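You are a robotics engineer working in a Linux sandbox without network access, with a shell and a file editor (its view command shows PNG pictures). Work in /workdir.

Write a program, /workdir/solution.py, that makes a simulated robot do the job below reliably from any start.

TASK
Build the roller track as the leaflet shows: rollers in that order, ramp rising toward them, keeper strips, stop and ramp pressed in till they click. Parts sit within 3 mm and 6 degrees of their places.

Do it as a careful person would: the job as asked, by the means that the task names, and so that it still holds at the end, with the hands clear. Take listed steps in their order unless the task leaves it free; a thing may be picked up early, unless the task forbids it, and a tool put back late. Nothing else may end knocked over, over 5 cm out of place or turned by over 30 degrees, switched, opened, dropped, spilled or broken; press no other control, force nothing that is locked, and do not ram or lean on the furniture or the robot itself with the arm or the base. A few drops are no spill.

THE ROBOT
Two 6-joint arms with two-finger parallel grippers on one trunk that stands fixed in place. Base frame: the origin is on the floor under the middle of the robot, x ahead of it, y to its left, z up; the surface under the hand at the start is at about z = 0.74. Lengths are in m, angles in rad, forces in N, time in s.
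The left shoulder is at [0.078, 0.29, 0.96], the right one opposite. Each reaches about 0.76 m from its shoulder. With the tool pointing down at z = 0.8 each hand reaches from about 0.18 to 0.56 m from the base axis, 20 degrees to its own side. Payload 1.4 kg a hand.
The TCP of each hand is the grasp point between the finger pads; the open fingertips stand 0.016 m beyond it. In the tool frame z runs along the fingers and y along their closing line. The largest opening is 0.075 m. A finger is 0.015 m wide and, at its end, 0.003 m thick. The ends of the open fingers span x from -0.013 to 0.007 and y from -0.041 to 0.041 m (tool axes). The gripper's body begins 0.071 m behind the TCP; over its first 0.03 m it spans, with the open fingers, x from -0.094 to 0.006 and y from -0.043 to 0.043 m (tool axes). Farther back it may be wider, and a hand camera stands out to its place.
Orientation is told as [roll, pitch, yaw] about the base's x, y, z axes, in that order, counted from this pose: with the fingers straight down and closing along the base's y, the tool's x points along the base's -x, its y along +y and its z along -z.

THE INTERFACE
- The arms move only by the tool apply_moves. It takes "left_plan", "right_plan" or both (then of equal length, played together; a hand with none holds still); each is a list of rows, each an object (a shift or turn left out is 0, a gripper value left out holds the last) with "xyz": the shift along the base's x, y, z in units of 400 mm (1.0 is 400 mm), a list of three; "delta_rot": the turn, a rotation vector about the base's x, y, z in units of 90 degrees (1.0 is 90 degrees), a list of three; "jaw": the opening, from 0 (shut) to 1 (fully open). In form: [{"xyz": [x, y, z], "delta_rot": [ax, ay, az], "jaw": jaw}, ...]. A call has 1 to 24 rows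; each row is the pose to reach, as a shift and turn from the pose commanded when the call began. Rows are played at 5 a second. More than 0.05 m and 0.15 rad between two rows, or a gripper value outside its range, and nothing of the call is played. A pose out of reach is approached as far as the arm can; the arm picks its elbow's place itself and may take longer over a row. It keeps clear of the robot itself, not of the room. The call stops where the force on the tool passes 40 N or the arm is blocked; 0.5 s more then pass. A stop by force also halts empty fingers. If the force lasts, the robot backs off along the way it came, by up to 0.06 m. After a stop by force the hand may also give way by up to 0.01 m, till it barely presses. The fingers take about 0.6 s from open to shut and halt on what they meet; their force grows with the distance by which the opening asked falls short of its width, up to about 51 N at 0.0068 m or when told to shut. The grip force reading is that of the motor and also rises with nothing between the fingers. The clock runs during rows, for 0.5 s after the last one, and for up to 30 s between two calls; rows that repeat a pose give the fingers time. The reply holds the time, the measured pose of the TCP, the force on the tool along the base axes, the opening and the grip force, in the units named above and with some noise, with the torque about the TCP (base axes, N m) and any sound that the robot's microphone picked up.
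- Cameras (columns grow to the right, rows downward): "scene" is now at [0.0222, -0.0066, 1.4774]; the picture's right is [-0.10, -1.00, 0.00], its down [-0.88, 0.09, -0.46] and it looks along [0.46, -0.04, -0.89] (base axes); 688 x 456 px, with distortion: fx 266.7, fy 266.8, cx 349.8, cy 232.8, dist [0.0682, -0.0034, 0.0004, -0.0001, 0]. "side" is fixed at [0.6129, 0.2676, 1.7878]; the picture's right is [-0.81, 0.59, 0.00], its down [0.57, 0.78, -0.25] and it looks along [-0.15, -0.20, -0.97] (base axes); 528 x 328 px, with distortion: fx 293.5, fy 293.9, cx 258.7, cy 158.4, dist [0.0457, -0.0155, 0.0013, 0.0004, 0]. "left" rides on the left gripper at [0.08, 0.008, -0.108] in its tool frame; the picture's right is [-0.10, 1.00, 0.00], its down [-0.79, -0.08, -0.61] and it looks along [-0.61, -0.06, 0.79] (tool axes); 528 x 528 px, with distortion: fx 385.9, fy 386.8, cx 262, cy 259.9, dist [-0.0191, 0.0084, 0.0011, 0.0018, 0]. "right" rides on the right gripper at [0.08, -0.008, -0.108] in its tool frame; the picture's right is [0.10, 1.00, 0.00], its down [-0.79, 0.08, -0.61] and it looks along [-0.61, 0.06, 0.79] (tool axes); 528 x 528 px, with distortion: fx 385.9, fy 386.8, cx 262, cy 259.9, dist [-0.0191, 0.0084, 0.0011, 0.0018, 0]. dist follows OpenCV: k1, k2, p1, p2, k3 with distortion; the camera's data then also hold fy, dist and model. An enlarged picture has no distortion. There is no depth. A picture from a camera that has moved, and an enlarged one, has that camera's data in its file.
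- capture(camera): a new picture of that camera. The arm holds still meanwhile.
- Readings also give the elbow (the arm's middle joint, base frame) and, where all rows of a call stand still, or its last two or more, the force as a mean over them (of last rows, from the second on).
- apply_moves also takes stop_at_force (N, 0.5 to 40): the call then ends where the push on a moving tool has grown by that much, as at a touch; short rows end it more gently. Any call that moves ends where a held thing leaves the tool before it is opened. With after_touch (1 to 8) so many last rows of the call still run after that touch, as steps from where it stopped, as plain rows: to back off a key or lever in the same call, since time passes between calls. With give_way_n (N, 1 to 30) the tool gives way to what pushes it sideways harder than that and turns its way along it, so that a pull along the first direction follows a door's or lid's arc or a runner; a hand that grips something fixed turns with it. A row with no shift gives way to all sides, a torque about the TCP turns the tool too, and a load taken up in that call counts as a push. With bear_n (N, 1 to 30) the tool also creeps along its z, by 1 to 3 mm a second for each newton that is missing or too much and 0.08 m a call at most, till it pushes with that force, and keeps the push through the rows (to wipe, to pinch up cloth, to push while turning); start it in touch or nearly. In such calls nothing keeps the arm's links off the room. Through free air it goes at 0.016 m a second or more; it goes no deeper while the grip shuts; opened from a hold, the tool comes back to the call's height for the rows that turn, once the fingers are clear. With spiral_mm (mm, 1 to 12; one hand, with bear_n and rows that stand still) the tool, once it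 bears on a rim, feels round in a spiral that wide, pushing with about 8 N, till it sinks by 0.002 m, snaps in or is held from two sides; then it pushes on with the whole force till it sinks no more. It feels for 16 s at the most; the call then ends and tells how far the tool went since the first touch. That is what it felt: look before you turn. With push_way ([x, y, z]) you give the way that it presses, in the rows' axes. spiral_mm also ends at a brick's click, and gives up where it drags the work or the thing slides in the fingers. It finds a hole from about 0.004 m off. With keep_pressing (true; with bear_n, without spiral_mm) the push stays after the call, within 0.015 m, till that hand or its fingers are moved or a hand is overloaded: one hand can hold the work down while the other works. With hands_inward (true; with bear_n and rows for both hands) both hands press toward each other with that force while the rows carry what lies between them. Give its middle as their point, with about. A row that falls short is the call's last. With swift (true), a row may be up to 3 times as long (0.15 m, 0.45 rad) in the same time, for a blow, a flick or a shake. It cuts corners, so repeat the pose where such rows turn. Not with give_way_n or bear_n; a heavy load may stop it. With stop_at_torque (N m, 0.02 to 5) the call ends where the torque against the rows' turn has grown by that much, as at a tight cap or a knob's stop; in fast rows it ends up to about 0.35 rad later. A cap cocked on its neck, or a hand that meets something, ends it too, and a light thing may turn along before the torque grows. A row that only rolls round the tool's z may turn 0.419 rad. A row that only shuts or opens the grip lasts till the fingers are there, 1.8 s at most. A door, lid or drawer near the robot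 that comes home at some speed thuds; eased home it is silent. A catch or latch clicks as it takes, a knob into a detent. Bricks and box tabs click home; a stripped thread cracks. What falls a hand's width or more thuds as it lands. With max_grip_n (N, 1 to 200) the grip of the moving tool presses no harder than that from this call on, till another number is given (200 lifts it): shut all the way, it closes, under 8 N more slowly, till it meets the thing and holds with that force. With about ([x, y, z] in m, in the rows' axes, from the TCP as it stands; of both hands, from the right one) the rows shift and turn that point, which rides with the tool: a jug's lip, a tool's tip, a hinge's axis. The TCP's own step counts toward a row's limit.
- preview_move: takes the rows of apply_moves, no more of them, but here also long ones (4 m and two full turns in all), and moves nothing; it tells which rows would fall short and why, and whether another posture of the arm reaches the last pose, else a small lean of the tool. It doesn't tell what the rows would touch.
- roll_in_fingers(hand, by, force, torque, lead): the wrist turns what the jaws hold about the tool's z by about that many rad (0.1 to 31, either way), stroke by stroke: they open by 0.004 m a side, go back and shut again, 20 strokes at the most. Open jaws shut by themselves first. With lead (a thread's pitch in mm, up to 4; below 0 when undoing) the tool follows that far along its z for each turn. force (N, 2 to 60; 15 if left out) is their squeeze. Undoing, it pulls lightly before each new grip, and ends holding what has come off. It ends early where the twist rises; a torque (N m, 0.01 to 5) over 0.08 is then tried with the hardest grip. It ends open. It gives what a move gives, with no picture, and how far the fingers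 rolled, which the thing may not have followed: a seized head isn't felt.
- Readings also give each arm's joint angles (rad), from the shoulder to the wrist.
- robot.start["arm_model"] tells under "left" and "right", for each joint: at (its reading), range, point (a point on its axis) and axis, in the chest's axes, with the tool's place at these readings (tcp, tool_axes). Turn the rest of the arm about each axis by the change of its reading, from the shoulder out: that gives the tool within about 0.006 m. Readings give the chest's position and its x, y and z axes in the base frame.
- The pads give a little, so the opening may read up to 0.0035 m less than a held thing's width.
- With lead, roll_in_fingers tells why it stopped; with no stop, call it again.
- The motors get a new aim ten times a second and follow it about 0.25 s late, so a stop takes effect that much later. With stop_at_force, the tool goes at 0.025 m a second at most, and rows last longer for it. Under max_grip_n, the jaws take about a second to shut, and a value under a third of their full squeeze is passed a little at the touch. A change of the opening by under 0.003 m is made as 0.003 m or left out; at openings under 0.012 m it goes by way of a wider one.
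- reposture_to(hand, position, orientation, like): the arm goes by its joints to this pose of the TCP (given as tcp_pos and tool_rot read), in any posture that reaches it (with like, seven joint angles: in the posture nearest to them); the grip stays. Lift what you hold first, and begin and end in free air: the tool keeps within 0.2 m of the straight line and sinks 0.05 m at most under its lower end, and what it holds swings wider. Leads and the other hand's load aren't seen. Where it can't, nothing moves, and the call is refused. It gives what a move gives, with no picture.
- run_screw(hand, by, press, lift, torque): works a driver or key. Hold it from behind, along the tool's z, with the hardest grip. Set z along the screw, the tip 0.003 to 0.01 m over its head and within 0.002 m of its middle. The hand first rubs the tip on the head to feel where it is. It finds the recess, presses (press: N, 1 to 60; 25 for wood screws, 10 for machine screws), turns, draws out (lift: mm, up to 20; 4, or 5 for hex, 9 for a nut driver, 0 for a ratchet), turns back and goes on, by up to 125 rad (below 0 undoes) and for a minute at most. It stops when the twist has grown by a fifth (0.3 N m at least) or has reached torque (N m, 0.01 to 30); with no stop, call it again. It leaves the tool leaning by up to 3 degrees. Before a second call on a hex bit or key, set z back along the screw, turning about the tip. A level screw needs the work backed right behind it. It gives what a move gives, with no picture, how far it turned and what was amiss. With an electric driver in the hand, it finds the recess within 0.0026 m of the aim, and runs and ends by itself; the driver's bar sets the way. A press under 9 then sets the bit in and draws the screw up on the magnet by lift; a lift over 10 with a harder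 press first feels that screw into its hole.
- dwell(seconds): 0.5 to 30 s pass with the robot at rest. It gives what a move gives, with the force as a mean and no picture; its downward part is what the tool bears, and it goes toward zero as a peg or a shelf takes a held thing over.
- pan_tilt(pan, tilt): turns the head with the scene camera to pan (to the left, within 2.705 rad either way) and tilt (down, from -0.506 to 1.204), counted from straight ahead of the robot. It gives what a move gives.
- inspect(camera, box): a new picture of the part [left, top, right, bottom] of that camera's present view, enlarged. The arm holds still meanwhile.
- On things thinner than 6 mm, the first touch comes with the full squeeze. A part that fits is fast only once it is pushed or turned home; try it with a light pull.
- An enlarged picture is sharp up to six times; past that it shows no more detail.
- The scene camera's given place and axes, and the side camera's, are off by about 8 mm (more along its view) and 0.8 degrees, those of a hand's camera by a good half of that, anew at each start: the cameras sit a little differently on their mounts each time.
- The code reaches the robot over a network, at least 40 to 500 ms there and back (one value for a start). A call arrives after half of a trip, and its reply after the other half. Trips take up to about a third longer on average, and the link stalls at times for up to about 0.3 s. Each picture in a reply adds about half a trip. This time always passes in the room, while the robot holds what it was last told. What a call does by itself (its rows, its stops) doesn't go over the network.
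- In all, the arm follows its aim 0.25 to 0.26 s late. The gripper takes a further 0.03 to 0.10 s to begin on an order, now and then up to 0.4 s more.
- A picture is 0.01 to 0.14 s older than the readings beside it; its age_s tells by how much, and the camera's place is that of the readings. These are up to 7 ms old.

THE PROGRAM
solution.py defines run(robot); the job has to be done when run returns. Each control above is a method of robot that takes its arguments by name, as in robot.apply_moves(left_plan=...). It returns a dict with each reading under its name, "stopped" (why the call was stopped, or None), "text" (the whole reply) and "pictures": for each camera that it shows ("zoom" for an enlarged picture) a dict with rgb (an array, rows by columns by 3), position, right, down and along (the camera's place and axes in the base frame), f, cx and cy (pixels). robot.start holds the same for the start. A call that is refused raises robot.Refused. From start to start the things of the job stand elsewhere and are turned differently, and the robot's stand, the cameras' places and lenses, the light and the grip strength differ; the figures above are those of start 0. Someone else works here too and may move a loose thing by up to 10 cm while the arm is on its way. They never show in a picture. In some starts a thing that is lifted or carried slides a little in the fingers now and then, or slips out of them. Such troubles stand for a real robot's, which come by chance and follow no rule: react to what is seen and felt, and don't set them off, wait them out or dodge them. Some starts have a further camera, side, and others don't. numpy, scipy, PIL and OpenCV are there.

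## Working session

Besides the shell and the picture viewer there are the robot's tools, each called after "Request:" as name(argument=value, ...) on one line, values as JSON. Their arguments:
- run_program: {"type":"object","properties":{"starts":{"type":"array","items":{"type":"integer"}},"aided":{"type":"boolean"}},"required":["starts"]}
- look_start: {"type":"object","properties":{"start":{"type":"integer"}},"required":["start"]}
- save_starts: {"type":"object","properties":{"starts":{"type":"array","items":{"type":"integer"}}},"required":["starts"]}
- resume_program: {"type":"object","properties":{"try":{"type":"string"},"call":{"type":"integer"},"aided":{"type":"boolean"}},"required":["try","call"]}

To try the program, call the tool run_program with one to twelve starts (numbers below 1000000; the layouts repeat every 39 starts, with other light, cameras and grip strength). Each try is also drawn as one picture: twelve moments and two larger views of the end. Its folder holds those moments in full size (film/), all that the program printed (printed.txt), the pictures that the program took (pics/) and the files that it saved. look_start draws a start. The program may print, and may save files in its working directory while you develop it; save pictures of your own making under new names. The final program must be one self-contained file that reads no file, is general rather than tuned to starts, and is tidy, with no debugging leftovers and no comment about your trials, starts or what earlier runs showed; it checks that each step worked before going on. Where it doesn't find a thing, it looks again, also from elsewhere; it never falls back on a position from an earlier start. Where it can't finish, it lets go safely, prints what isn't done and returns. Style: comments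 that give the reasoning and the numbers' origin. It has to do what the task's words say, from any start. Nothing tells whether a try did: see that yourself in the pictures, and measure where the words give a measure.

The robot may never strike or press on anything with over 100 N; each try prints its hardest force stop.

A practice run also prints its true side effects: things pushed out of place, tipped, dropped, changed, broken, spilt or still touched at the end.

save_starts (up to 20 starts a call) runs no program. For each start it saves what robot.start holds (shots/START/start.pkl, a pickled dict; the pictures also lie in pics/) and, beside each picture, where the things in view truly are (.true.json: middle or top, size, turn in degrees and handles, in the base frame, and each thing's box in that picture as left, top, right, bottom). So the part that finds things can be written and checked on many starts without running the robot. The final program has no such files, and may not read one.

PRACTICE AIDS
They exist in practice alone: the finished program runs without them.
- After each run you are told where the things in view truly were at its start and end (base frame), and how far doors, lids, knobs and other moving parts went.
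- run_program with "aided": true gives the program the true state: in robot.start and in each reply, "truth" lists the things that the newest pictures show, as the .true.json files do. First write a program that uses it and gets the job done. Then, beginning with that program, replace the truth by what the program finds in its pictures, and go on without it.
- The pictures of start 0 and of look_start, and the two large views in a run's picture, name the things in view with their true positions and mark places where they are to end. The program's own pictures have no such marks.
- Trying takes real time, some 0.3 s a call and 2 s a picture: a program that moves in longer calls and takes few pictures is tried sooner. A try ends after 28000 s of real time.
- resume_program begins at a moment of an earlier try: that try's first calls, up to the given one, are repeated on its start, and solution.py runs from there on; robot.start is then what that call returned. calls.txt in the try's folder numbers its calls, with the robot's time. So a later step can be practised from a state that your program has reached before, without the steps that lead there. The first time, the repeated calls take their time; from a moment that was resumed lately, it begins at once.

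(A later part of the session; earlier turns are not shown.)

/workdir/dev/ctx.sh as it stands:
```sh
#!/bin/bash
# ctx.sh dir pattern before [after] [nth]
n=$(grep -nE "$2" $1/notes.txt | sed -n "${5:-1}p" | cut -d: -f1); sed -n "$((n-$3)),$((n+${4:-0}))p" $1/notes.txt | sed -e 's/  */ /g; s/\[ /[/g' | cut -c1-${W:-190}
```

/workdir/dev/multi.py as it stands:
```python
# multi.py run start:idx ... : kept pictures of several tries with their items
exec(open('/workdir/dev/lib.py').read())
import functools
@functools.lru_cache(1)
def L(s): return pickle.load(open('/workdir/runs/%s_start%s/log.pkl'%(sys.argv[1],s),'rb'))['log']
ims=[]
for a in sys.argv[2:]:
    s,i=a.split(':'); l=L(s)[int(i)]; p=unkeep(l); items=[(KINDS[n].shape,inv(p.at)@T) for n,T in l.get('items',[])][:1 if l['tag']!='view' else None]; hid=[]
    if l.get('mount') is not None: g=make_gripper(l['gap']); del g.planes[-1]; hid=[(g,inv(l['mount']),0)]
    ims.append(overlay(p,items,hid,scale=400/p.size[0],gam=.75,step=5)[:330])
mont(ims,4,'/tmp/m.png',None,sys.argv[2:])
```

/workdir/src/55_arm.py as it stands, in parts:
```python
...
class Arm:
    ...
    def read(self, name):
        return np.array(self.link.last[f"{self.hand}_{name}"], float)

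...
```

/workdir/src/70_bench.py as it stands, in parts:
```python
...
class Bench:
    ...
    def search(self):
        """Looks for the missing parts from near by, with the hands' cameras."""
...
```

```bash
cd /workdir; cat dev/dbg.py dev/x_run.py dev/res.sh dev/sum.sh dev/at.py dev/sub.py dev/t_job.py dev/offline.py; ls runs runs/030_start2 dev
```

```text
import pickle,traceback,time
np.set_printoptions(precision=4,suppress=True,linewidth=200)
LOG=[]; NOTES=[]; HOOK={}; CNT=[None]
KINDS={k.name:k for k in list(ROLLERS.values())+[KEEPER,CARTON_STOP,ENTRY_RAMP,TRACK,ROLLER_RACK,STRIP_HOLDER]}
def note(*a):
    NOTES.append(' '.join(str(x) for x in a)); open('notes.txt','a').write(NOTES[-1]+'\n')
def keep(tag,pic,arm=None,**k):
    if tag not in('cal',): note('   #%d'%len(LOG),tag,'call',CNT[0] and CNT[0].n)
    LOG.append(dict(tag=tag,rgb=cv2.imencode('.png',pic.rgb)[1],f=pic.f,c=pic.c,dist=pic.dist,at=pic.at,gap=arm and arm.gap,mount=arm and arm.mount,state=state(),hand=arm and arm.hand,truth=CNT[0] and CNT[0].truth,**k))
def dump(**k): pickle.dump(dict(log=LOG,**k),open('log.pkl','wb'))
def mmdeg(T): return np.round(log_pose(T)*([1e3]*3+[1/DEG]*3),1)
def describe(k,i):
    g=GRASPS[k.shape]; H=g.held[i]; A=g.at[i]
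    return 'w%.0f tip%s dir%s lean%.0f'%(g.width[i]*1e3,np.round(apply(H,[0,0,TIP])*1e3).astype(int),np.round(H[:3,2],2),apart(A,H)[1]/DEG)
class Counter:
    def __init__(s,robot,n=0): s.r=robot; s.n=n; s.start=robot.start; s.Refused=robot.Refused; s.truth=None; CNT[0]=s
    def __getattr__(s,name):
        def f(**k):
            s.n+=1; r=getattr(s.r,name)(**k); s.truth=r.get('truth',s.truth)
            extra=[l for l in r.get('text','').split('\n') if name not in('capture','inspect') and not l.startswith(('time_s','left_','right_','chest','head ')) and l.strip()]
            extra=[l for l in extra if not l.startswith(('Played','truth')) and 'joints allow' not in l and not l.startswith('stops so far')]
            if extra: note('   >>',s.n,name,' | '.join(extra)[:300])
            return r
        return f
def checkpoint(b,tag):
    b.link.call('dwell',seconds=0.5); n=CNT[0].n
    pk=lambda t:(t.kind.name,t.T,t.score,{k:v for k,v in t.__dict__.items() if k not in('kind','shape','T','score')})
    S=dict(n=n,arms=[dict({k:v for k,v in a.__dict__.items() if k not in('link','held')},held=b.parts.index(a.held) if a.held else None) for a in b.arms],
           fixtures=[pk(t) for t in b.fixtures],parts=[pk(t) for t in b.parts],rest={k:v for k,v in b.__dict__.items() if k not in('link','arms','fixtures','parts')})
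    import gzip; pickle.dump(S,gzip.open('cp_%s.pkl'%tag,'wb',1)); note('CHECKPOINT',tag,'call',n,'t',b.link.last['time_s'])
def restore(robot,f):
    import gzip; S=pickle.load(gzip.open(f,'rb')); b=Bench(Counter(robot,S['n'])); b.__dict__.update(S['rest'])
    def un(t): x=Thing(KINDS[t[0]],t[1],t[2]); x.__dict__.update(t[3]); return x
    b.fixtures=[un(t) for t in S['fixtures']]; b.parts=[un(t) for t in S['parts']]
    for a,d in zip(b.arms,S['arms']): a.__dict__.update(d); a.lag=LAG.copy(); a.held=None if d['held'] is None else b.parts[d['held']]
    return b
def truth(name,near=None):
    T=[t for t in CNT[0].truth or [] if name in t['name']]
    if near is not None and T: T=[min(T,key=lambda t:norm(np.subtract(t['centre'],near)))]
    return [(t['centre'],t['yaw'],t['tilt']) for t in T]
_init=Bench.__init__
def _bi(b,robot): _init(b,robot); HOOK['b']=b
Bench.__init__=_bi
def state():
    b=HOOK.get('b')
    return b and dict(fixtures=[(t.kind.name,t.T) for t in b.fixtures],parts=[(t.kind.name,t.T,t.seat) for t in b.parts],
        arms=[dict(T=a.T,gap=a.gap,mount=a.mount,held=b.parts.index(a.held) if a.held in b.parts else None,grip=a.grip,meant=a.meant,width=a.width) for a in b.arms])
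_run=run
def run(robot):
    t0=time.time(); c=Counter(robot)
    try: _run(c)
    except Exception: note(traceback.format_exc()); print('CRASH')
    finally: print('troubles',sum(n.startswith('TROUBLE') for n in NOTES),'real %.0f cpu %.0f'%(time.time()-t0,time.process_time())); dump()
#!/bin/bash
# res.sh runs/NNN_startS tag : build a resume program
cd /workdir; echo "CP='/workdir/$1/cp_$2.pkl'" > /tmp/cp.py; dev/build.sh dev/dbg.py /tmp/cp.py dev/x_res.py; grep "CHECKPOINT $2" $1/notes.txt
#!/bin/bash
# sum.sh dir : compact story
grep -E "^(TROUBLE|SEATED|pressed|CHECKPOINT|pick|drag|inserted|put away|to |Trace|[A-Za-z]*Error)|>>" $1/notes.txt | grep -v "heard: snap" | sed -e 's/ \[(\[.*//; s/keeper //; s/ lean0//; s/  */ /g; s/\[ /[/g; s/CHECKPOINT/CP/' | grep -v "^inserted 0" | cut -c1-${2:-130} | uniq -c | sed -e 's/^ *1 //'
# exec: at(dir,idx) -> bench as it was at that kept picture (offline)
exec(open('/workdir/dev/lib.py').read())
import gzip,functools
NOTES=[]; LOG=[{}]
def note(*a): NOTES.append(' '.join(str(x) for x in a))
def keep(*a,**k): pass
def mmdeg(T): return np.round(log_pose(T)*([1e3]*3+[1/DEG]*3),1)
def describe(k,i):
    g=GRASPS[k.shape]; H=g.held[i]; A=g.at[i]
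    return 'w%.0f tip%s dir%s lean%.0f'%(g.width[i]*1e3,np.round(apply(H,[0,0,TIP])*1e3).astype(int),np.round(H[:3,2],2),apart(A,H)[1]/DEG)
class Fake:
    Refused=KeyError
    def __init__(s): s.start=dict(pickle.load(open('/workdir/shots/0/start.pkl','rb')))
FAKE=Fake()
@functools.lru_cache(2)
def logof(d): return pickle.load(open(d+'/log.pkl','rb'))['log'],pickle.load(gzip.open(d+'/cp_cal.pkl','rb'))
def put(a,T,gap):
    R=chain(a.hand,a.angles_for(T))[0]; L=a.link.last=dict(a.link.last)
    L[a.hand+'_tcp_pos']=R[:3,3]; L[a.hand+'_tool_rot']=Rotation.from_matrix(R[:3,:3]@DOWN.T).as_euler('xyz'); L[a.hand+'_finger_gap']=gap; a.aim=R
def at(d,i):
    L,S=logof(d); l=L[i]; st=l['state']; b=Bench(FAKE); b.__dict__.update(S['rest'])
    b.fixtures=[Thing(KINDS[n],T) for n,T in st['fixtures']]; b.parts=[Thing(KINDS[n],T) for n,T,_ in st['parts']]
    for p,(_,_,s) in zip(b.parts,st['parts']): p.seat=s
    for a,d,s in zip(b.arms,S['arms'],st['arms']):
        a.fault=d['fault']; put(a,s['T'],s['gap']); a.held=None if s['held'] is None else b.parts[s['held']]; a.grip,a.meant,a.width=s['grip'],s['meant'],s['width']
        if a.held: a.held.T=a.T@a.grip
    return b,l
def sight(b,l):
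    a=b.arms[HANDS.index(l['hand'])]; p=unkeep(l); a.look=lambda rows=None:p
    return Sight(b,a)
def sub(f,a,b,n=1):
    f=f if f.startswith('/') else __import__('glob').glob('/workdir/src/'+f+'*')[0] if f[0].isdigit() else '/workdir/'+f
    s=open(f).read(); assert a in s,(f,a); open(f,'w').write(s.replace(a,b) if n==0 else s.replace(a,b,n))
def between(f,a,b,new):
    f=__import__('glob').glob('/workdir/src/'+f+'*')[0]
    s=open(f).read(); i=s.index(a); j=s.index(b,i) if b else len(s); open(f,'w').write(s[:i]+new+s[j:])
exec(open('/workdir/dev/offline.py').read())
note=lambda *a:None
def story(b,plan):
    p=plan.part; c,a,i=plan.first_step(); g=plan.grasps; out='%s %s %.1f: %s[%s]'%(p.kind.name[:6],np.round(p.middle[:2],2),c,a.hand[0],describe(p.kind,i))
    for _ in range(5):
        a.grip=inv(g.held[i]); a.width=g.width[i]; what,T,j=plan.next_stop(a); out+=' > %s'%what
        if what!='air': out+=' slant %.0f'%(np.arccos(-(T@g.held[i])[2,2])/DEG); break
        a,i=b.other(a),j; out+=' %s[%s]'%(a.hand[0],describe(p.kind,i))
    if c>LIM: print(out.replace(' lean0','').replace('  ',' '))
    return what,T
LIM=float(sys.argv[1])
for s in map(int,sys.argv[2:]):
    job=Job(Fake(s)); b=job.bench=layout(s); t0=time.time(); print('== start',s)
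    for step in STEPS:
        n=0
        while job.undone(step) and n<12:
            n+=1; ch=job.choices(step); plan=next((pl for pl in (Plan(b,p,S) for p,S in ch) if pl.first_step()[1]),None)
            p,S=(plan.part,plan.seat) if plan else ch[0]; p.seat=None
            if plan is None:
                try: a,T,pull,end=Dragging(b,p).best(); print('   DRAG',p.kind.name,np.round(p.middle[:2],2),a.hand,np.round(T[:3,3],2),np.round(T[:3,2],2),np.round(pull,3)); p.trail=p.trail+[p.T]; p.T=end; continue
                except Trouble as e: print('   FAIL',e)
            else:
                what,T=story(b,plan)
                if what=='rest': p.T=T; continue
            p.seat=S; p.fast=True; b.move_channel(b.channel.T)
    print('   %.0f s'%(time.time()-t0),'UNDONE' if job.undone() else '')
exec(open('/workdir/dev/layouts.py').read().split("if __name__")[0])
import time
NM={'track channel':'channel','plain roller':'white roller','brake roller':'red roller','entry roller':'blue roller','keeper strip':'keeper strip','carton stop':'stop','entry ramp':'ramp'}
class Fake:
    Refused=KeyError
    def __init__(s,k): s.start=pickle.load(open(f'/workdir/shots/{k}/start.pkl','rb'))
def true_thing(t):
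    k=KINDS[NM[t['name']]]; a=t['tilt']*DEG
    R=rot_z(t['yaw']*DEG)@{KEEPER:rot_x(a),CARTON_STOP:rot_y(a),ENTRY_RAMP:rot_y(-a)}.get(k,np.eye(3))
    return Thing(k,pose(R,t['centre']-R@k.middle))
def layout(s):
    b=Bench(Fake(s)); T=[true_thing(t) for t in things(s) if t['name'] in NM]; R=np.array([t.middle for t in T if t.kind.round]); x0=R[:,0].min()-.305; y0=(R[:,1].max()+R[:,1].min())/2
    b.fixtures=[t for t in T if t.kind is TRACK]+[Thing(k,shift(x0+x,y0+y*j,TABLE)) for k,x,y in((ROLLER_RACK,.404,.335),(STRIP_HOLDER,.515,.135)) for j in(1,-1)]
    b.parts=[t for t in T if t.kind is not TRACK]
    for p in b.parts:
        lo=apply(p.T,p.shape.hull)[:,2].min()-TABLE
        if lo<.0012: p.T=moved(p.T,-lo*UP)
    far=max(x0+.68,max(apply(p.T,p.shape.hull)[:,0].max() for p in b.parts)+.02); x=VIEW_X[1]-np.arange(GRID[0])*MM
    b.tall[:]=np.where(x>far,TABLE+np.minimum(4*(x-far),TALL),0)[:,None]; b.mat=np.zeros(GRID,bool); b.mat[(x>x0+.19)&(x<far),200:-200]=True
    return b
def describe(k,i):
    g=GRASPS[k.shape]; H=g.held[i]; A=g.at[i]
    return 'w%.0f tip%s dir%s lean%.0f'%(g.width[i]*1e3,np.round(apply(H,[0,0,TIP])*1e3).astype(int),np.round(H[:3,2],2),apart(A,H)[1]/DEG)
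dev:
at.py
base0.py
build.sh
cal.pkl
ch.pkl
ctx.sh
dbg.py
e1.py
e2.py
e3.py
e4.py
e5.py
ef.py
errmodel.py
f_bench.py
f_finger.py
f_parts.py
f_rack.py
fitdim.py
kin0.py
layouts.py
lib.py
mont.py
multi.py
offline.py
res.sh
show.py
strips.py
sub.py
sum.sh
summ.py
t.py
t_body.py
t_body2.py
t_body3.py
t_held.py
t_job.py
t_lay.py
t_pick.py
t_plan.py
t_survey.py
x_1.py
x_10.py
x_2.py
x_3.py
x_4.py
x_5.py
x_6.py
x_7.py
x_8.py
x_9.py
x_cal.py
x_res.py
x_run.py

runs:
003_start0
004_start0
005_start0
005_start13
005_start8
006_start0
007_start0
008_start0
009_start1
009_start11
009_start21
009_start28
009_start29
009_start3
009_start32
009_start36
009_start37
009_start7
010_start0
010_start13
011_start0
012_start0
013_start0
014_start0
015_start0
016_start0
017_start0
018_start0
019_start0
020_start0
021_start0
022_start0
023_start0
024_start0
025_start0
026_start0
027_start0
028_start0
028_start1
028_start3
029_start0
030_start12
030_start16
030_start18
030_start2
030_start22
030_start24
030_start36
030_start7
030_start8
030_start9
031_start2
032_start2
033_start2

runs/030_start2:
calls.txt
cp_cal.pkl
cp_step0.pkl
cp_step1.pkl
cp_step2.pkl
film
film.png
log.pkl
notes.txt
pics
printed.txt
solution.py
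```

```bash
cd /workdir; cp -r src /tmp/src_ctx7; mkdir -p dev/old; cp -r src dev/old/src_ctx7; grep -A14 "^press" runs/030_start22/notes.txt | sed -n 1,40p | cut -c1-150; cat dev/x_res.py; for s in 2 24 22; do dev/ctx.sh runs/030_start$s "fingers missed" 7 0 1; done
```

```text
press keeper strip right 0.0
  settle right 0 [-0.5 -1.3 -1.8] 0.15
 channel 0.70 [ 0.6  0.3  0.2  0.1 -0.  -0.1]
  settle right 0 [ 0.6 -0.5 -0.8] 0.07
   press 10 [-0.4  0.1 -0.3] [0.6 0.  7.7]
   press 22 [-0.2  0.5 -1.3] [ 1.   0.  11.9]
   press 34 [-0.1  0.5 -2.1] [ 0.2 -0.3 18.1]
   >> 399 apply_moves heard: snap
   press 46 [ 0.2  0.6 -4. ] [ 0.3 -1.2 22. ]
pressed True -0.5 [([0.422, -0.154, 0.762], -90.0, 0)]
pick keeper strip left cost 7.4 [0.301 0.048 0.745] w38 tip[-20  -3  19] dir[ 0. -1.  0.] lean0
  settle left 0 [ 2.6 -2.6  0.2] 0.36
 loose keeper strip [0.94 0.57 0.94 0.93] [0.4 0.5 0.1] [-0.5  0.3 -2.8] up 7.8
   #66 loose call 409
  settle left 1 [ 0.4 -0.7  1.4] 0.18
 down [ 0.2 -0.3  5.3] [-1.1  1.5  9.4] open 58
 gap 36.4 of 38.0 force 50
 held 0.89 gap 36.4 [ 0.   0.1 -0.7  3.5 -0.6 -1.1]
   #67 held call 416
next air cost 7.3 [0.32  0.013 0.847]
to right w13 tip[52  0 30] dir[ 0.  0. -1.] lean0
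  settle left 0 [ 0.6 -1.9  3. ] 0.65
 held 0.84 gap 36.4 [ 0.   0.1 -0.   0.7  0.3  0.1]
   #68 held call 421
--
press keeper strip right 0.0
  settle right 0 [-0.3 -1.9 -0. ] 0.34
 channel 0.70 [ 0.4  0.1 -0.  -0.1  0.2  0.1]
  settle right 3 [-1.2 -0.6 -0.4] 0.15
   press 10 [0.6 0.4 0.2] [0.9 0.1 7.5]
   press 22 [ 0.3  0.7 -1.1] [-0.1 -1.1 14.1]
   press 34 [ 0.7  0.8 -1.9] [ 0.6 -0.3 21. ]
   >> 461 apply_moves heard: snap
   press 45 [ 0.9  0.7 -3.4] [-0.3 -1.3 26.2]
pressed True -0.1 [([0.366, -0.154, 0.762], -90.0, 0)]
pick keeper strip right cost 12.3 [ 0.633 -0.222  0.745] w8 tip[40  2 34] dir[ 0.   -0.97 -0.26] lean0
  settle right 0 [-1.1  0.   0.2] 0.17
 loose keeper strip [0.93 0.51 0.94 0.93] [0.2 0.4 0. ] [-0.2 -1.4 -1.2] up 7.4
   #74 loose call 467
  settle right 2 [ 0.8 -0.4 -1. ] 0.22
def run(robot):
    t0=time.time(); job=Job(robot); job.bench=restore(robot,CP); job.handler=Handler(job.bench)
    try: job.work(); job.leave(); print([k.name for k,_ in job.undone()])
    except Exception: note(traceback.format_exc()); print('CRASH')
    finally: print('troubles',sum(n.startswith('TROUBLE') for n in NOTES),'real %.0f cpu %.0f'%(time.time()-t0,time.process_time())); dump()
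pick keeper strip right cost 17.8 [0.657 -0.25 0.745] w38 tip[-60 5 19] dir[-0.5 -0.86 0.11] lean15
 settle right 0 [-0.6 -0.4 -3.7] 0.56
 loose keeper strip [0.7 0.32 0.7 0.71] [0.5 0.2 0.2] [-0.8 0.5 0. ] up 7.6
 #93 loose call 750
 settle right 0 [0.1 -0.5 1.1] 0.18
 down [-0.1 0.3 1.6] [-1.6 0.2 5.4] open 54
 gap 0.0 of 38.0 force 36
TROUBLE the fingers missed the keeper strip
pick keeper strip left cost 13.4 [0.636 0.26 0.748] w8 tip[0 1 34] dir[-0.26 -0.74 -0.62] lean0
 settle left 0 [-0.6 -0.2 -1.9] 0.16
 loose keeper strip [0.83 0.39 0.83 0.83] [0. 0.4 -0.1] [0.6 2.8 -1.2] up 7.4
 #93 loose call 631
 settle left 0 [0.3 0.8 -0.2] 0.14
 down [0.6 -0.5 -0.8] [-4. 1.6 6.1] open 20
 gap 13.0 of 8.0 force 56
TROUBLE the fingers missed the keeper strip
pick stop right cost 9.0 [0.315 -0.289 0.752] w43 tip[7 0 12] dir[1. -0. -0.] lean0
 settle right 0 [2.4 -0.5 1.9] 0.49
 loose stop [0.76 0.42] [-0.7 1. -0.5] [1.6 -0.3 -0.3] up -2.3
 #93 loose call 620
 settle right 1 [0.5 -0.2 -0.1] 0.25
 down [0.3 -0.1 -0.6] [0.5 0. 1.2] open 63
 gap 48.6 of 43.2 force 50
TROUBLE the fingers missed the stop
```

```bash
cd /workdir; grep -B7 "fingers missed" runs/030_start2/notes.txt | grep -E "pick|loose|down|gap" | cut -c1-140; python3 dev/multi.py 030 2:93 24:93 22:93
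```

```text
pick keeper strip right cost 17.8 [ 0.657 -0.25   0.745] w38 tip[-60   5  19] dir[-0.5  -0.86  0.11] lean15
 loose keeper strip [0.7  0.32 0.7  0.71] [0.5 0.2 0.2] [-0.8  0.5  0. ] up 7.6
   #93 loose call 750
 down [-0.1  0.3  1.6] [-1.6  0.2  5.4] open 54
 gap 0.0 of 38.0 force 36
pick keeper strip right cost 15.9 [ 0.652 -0.257  0.745] w38 tip[40  5 19] dir[-0.5  -0.86  0.11] lean15
 loose keeper strip [0.68 0.28 0.68 0.73 0.69] [-0.3 -0.1 -0.3] [ 0.4 -0.5 -1.2] up 7.8
   #95 loose call 772
 down [ 0.2 -0.3  3.7] [-1.9 -0.7  5.6] open 66
 gap 0.0 of 38.0 force 38
pick keeper strip right cost 17.8 [ 0.656 -0.235  0.745] w38 tip[-40   5  19] dir[-0.5  -0.86  0.11] lean15
 loose keeper strip [0.72 0.34 0.72 0.73] [0.7 0.2 0.3] [-0.8 -0.2 -0.1] up 7.6
   #99 loose call 814
 down [ 0.5 -0.4  3.2] [-2.2  0.6  4.7] open 66
 gap 7.1 of 38.0 force 52
```

View /tmp/m.png

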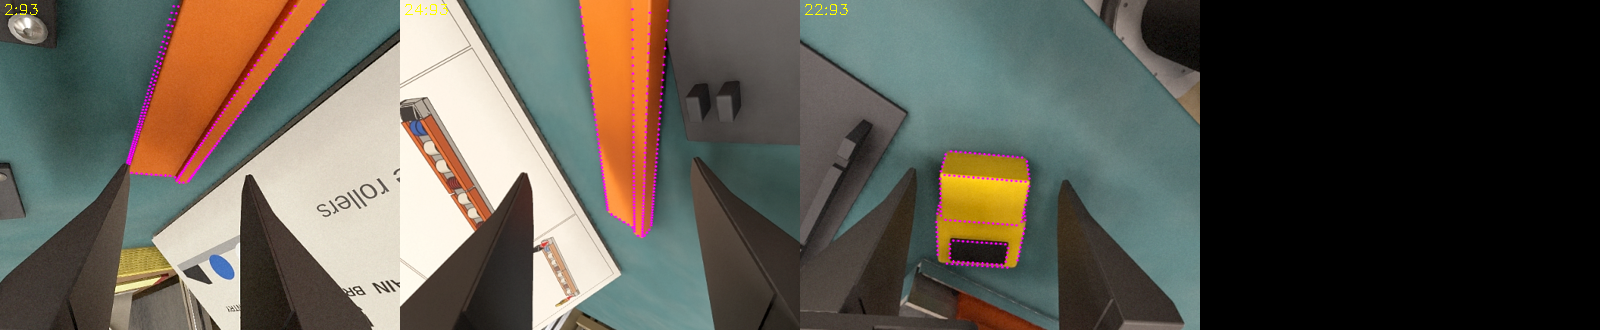

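```bash
cd /workdir; cat > dev/picks.py <<'E'
import sys,re
for d in sys.argv[1:]:
    L=open(d+'/notes.txt').read().split('\n'); cur=None
    for i,l in enumerate(L):
        if l.startswith('pick'): cur=l if 'keeper' in l else None
        if cur and l.startswith(' down'):
            m=re.search(r'(w\d+) tip\[(.*?)\] dir\[(.*?)\] lean(\d+)',cur); t=m.group(2).split(); dr=[float(x) for x in m.group(3).split()]
            if m.group(1)=='w13' and m.group(4)=='0': continue
            if m.group(1)=='w38' and abs(dr[2])<.05 and m.group(4)=='0' and 'TROUBLE' not in ' '.join(L[i:i+5]): continue
            z=l.split('[')[1].split(']')[0].split()[2]
            print(d[5:],m.group(1),'tip',*t,'dir',*dr,'lean',m.group(4),'z',z,l.split(']')[-1],L[i+1][:10],'|',L[i+2][:12],re.sub(' +',' ',L[i+2][L[i+2].find('['):]) if '[' in L[i+2] else '')
E
python3 dev/picks.py runs/028_* runs/030_*
```

```text
028_start0 w38 tip 60 0 19 dir 0.0 -1.0 0.07 lean 0 z 2.3   gap 36.7  |  held 0.88 g [-0.5 0.2 2. 0.8 -0.2 -0.1]
028_start0 w38 tip -60 2 19 dir 0.0 -0.99 0.13 lean 0 z 2.5   gap 0.0 o | TROUBLE the  
028_start0 w38 tip -60 5 19 dir -0.5 -0.86 0.11 lean 15 z 0.7   gap 36.0  |  held 0.67 g [-0.3 -1.4 -1.5 0.6 3. 2. ]
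028_start1 w13 tip 0 0 32 dir 0.0 0.0 -1.0 lean 10 z 0.9   gap 12.5  |  held 0.86 g [-0. 0.5 3.9 -0.2 -2.1 0.2]
028_start1 w13 tip 52 0 32 dir 0.0 0.0 -1.0 lean 10 z 1.1   gap 12.5  |  held 0.96 g [-0.3 0.1 -0.3 -0.1 1. -0.1]
028_start1 w13 tip 52 0 32 dir 0.34 -0.0 -0.94 lean 20 z 0.5   gap 13.4  |  held 0.81 g [-7.4 -0.5 2.1 0. -1.2 -0. ]
028_start1 w38 tip 40 0 19 dir -0.5 -0.87 0.0 lean 0 z 4.3  TROUBLE th |  channel aga [0.76 0.76 0.57 0.56] [ 0. -0.3 0. -0. -0. 0.1]
028_start1 w8 tip 80 3 34 dir -0.5 -0.66 -0.56 lean 0 z -4.3   gap 13.8  | TROUBLE the  
028_start1 w38 tip 80 -2 19 dir -0.26 -0.96 -0.1 lean 0 z 1.3   gap 36.2  |  held 0.87 g [ 0.5 0.1 -0.3 -0.3 -0.5 -0.5]
028_start1 w8 tip 60 5 34 dir -0.71 -0.64 -0.3 lean 0 z -3.1   gap 7.0 o |  held 0.78 g [ -1.3 1.1 5. 11.1 -0.2 -11.1]
028_start3 w38 tip -20 -3 19 dir 0.0 -1.0 -0.1 lean 0 z 1.2   gap 36.5  |  held 0.84 g [-1.4 0.2 0.6 0.4 0.8 0.5]
028_start3 w38 tip 0 0 19 dir 0.0 -1.0 0.07 lean 0 z 2.5   gap 36.9  |  held 0.93 g [-0. 0.4 1.3 4. 0.4 0.2]
028_start3 w8 tip 20 0 34 dir 0.0 -0.84 -0.54 lean 0 z -0.6   gap 7.2 o |  held 0.73 g [ 2.9 -2.3 3.8 -24.6 -0.1 0.1]
030_start12 w13 tip 0 0 32 dir 0.0 0.0 -1.0 lean 10 z -2.  open 34  gap 12.2  |  held 0.85 g [ 0. 0.1 -1.7 0.2 1.7 0.1]
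030_start12 w13 tip -52 0 32 dir 0.34 -0.0 -0.94 lean 10 z 0.1  open 34  gap 12.5  |  held 0.48 g [-0.5 0. 0.7 -1.4 6.3 1.3]
030_start12 w13 tip 0 0 32 dir 0.0 0.0 -1.0 lean 20 z -1.3  open 36  gap 13.4  |  held 0.69 g [ 0. 0.3 -1.1 -0.1 3.4 0.3]
030_start12 w38 tip -20 -2 19 dir 0.0 -0.99 -0.14 lean 0 z 0.9  open 58  gap 36.8  |  held 0.88 g [ 0.8 0.2 0.4 1.4 -0.9 -0.4]
030_start16 w8 tip 0 1 34 dir 0.26 -0.74 -0.62 lean 0 z 4.1  open 28  gap 7.0 o |  held 0.38 g [ 1.8 1.7 2.3 -19.1 15. 3.2]
030_start16 w8 tip 0 0 34 dir 0.0 -0.77 -0.64 lean 0 z 2.6  open 24  gap 7.0 o |  held 0.56 g [-0.3 0.7 -2. 18.2 -0.1 0.2]
030_start18 w38 tip 20 -1 19 dir -0.26 -0.96 -0.13 lean 0 z -3.4  open 58  gap 36.9  |  held 0.75 g [ 0.1 0. -0.1 0.6 0.9 0. ]
030_start18 w38 tip 20 -2 19 dir 0.0 -0.99 -0.14 lean 0 z -2.3  open 54  gap 36.6  |    >> 505 ap 
030_start18 w38 tip -40 -2 19 dir 0.0 -0.99 -0.14 lean 0 z -0.4  open 50  gap 36.9  |  held 0.89 g [-1.4 0. 1.2 0.6 0.4 -0.6]
030_start18 w13 tip 0 0 32 dir 0.34 -0.0 -0.94 lean 20 z 0.5  open 36  gap 13.5  |  held 0.58 g [-2.2 0.3 -1.7 0. 0.9 0.2]
030_start18 w13 tip -52 0 32 dir -0.17 0.0 -0.98 lean 20 z -0.4  open 36  gap 13.6  |  held 0.82 g [-0.7 -0.7 3.9 0. -3.3 -0.1]
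030_start18 w8 tip 20 3 34 dir -0.26 -0.93 -0.25 lean 0 z -3.1  open 28  gap 7.0 o |  held 0.78 g [ 0.7 -0.3 1. 4.8 0.1 -1.8]
030_start18 w38 tip 80 5 19 dir -0.71 -0.71 0.0 lean 0 z 4.3  open 58  gap 10.1  | TROUBLE the  
030_start18 w38 tip -80 -3 19 dir 0.0 -1.0 0.0 lean 0 z 3.2  open 58  gap 36.4  |    >> 1043 a 
030_start2 w13 tip 0 0 32 dir 0.0 0.0 -1.0 lean 10 z -1.3  open 34  gap 12.2  |  held 0.93 g [-0.3 0.1 0.1 0. -0.5 0.3]
030_start2 w38 tip -60 5 19 dir -0.5 -0.86 0.11 lean 15 z 1.6  open 54  gap 0.0 o | TROUBLE the  
030_start2 w38 tip 40 5 19 dir -0.5 -0.86 0.11 lean 15 z 3.7  open 66  gap 0.0 o | TROUBLE the  
030_start2 w38 tip -40 5 19 dir -0.5 -0.86 0.11 lean 15 z 3.2  open 66  gap 7.1 o | TROUBLE the  
030_start2 w38 tip -20 5 19 dir 0.5 -0.86 0.11 lean 15 z 1.6  open 54  gap 36.5  |  held 0.77 g [-5.9 0.1 6. 0.6 2.4 -1.1]
030_start2 w38 tip -20 -3 19 dir 0.0 -1.0 -0.1 lean 0 z 2.3  open 58  gap 37.0  |  held 0.67 g [ 0.4 0. -3.8 3.1 1.9 0.8]
030_start2 w38 tip -20 -3 19 dir 0.0 -1.0 -0.1 lean 0 z 2.1  open 58  gap 37.1  |  held 0.62 g [-16.6 0.2 3.1 -0.5 5.9 1. ]
030_start22 w8 tip 40 2 34 dir 0.0 -0.97 -0.26 lean 0 z -2.1  open 28  gap 7.0 o |  held 0.72 g [ 2.1 0.3 0.7 -2.9 0.2 0. ]
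030_start22 w8 tip -40 3 34 dir 0.26 -0.93 -0.25 lean 0 z -2.2  open 28  gap 7.0 o |  held 0.73 g [-3. 0.5 -1.3 4.8 -0.8 2. ]
030_start24 w13 tip 0 0 32 dir 0.17 -0.0 -0.98 lean 10 z -1.4  open 34  gap 13.4  |  held 0.75 g [ 0.9 -0.2 -2.2 -0. 5.9 -0.3]
030_start24 w8 tip 0 1 34 dir -0.26 -0.74 -0.62 lean 0 z -0.8  open 20  gap 13.0  | TROUBLE the  
030_start24 w8 tip 0 2 34 dir 0.26 -0.81 -0.53 lean 0 z -2.  open 28  gap 7.1 o |  held 0.68 g [ 0.3 -1.2 4.5 -21.7 -0.9 6.5]
030_start7 w13 tip 0 0 32 dir 0.0 0.0 -1.0 lean 20 z 0.  open 36  gap 13.3  |  held 0.77 g [ 0. 0.4 -0.7 -0.1 2.3 0.3]
030_start8 w38 tip -40 -2 19 dir 0.0 -0.99 -0.14 lean 0 z -0.8  open 58  gap 37.0  |  held 0.76 g [ 0.2 -0.1 0.2 0.3 0.4 -1.4]
```

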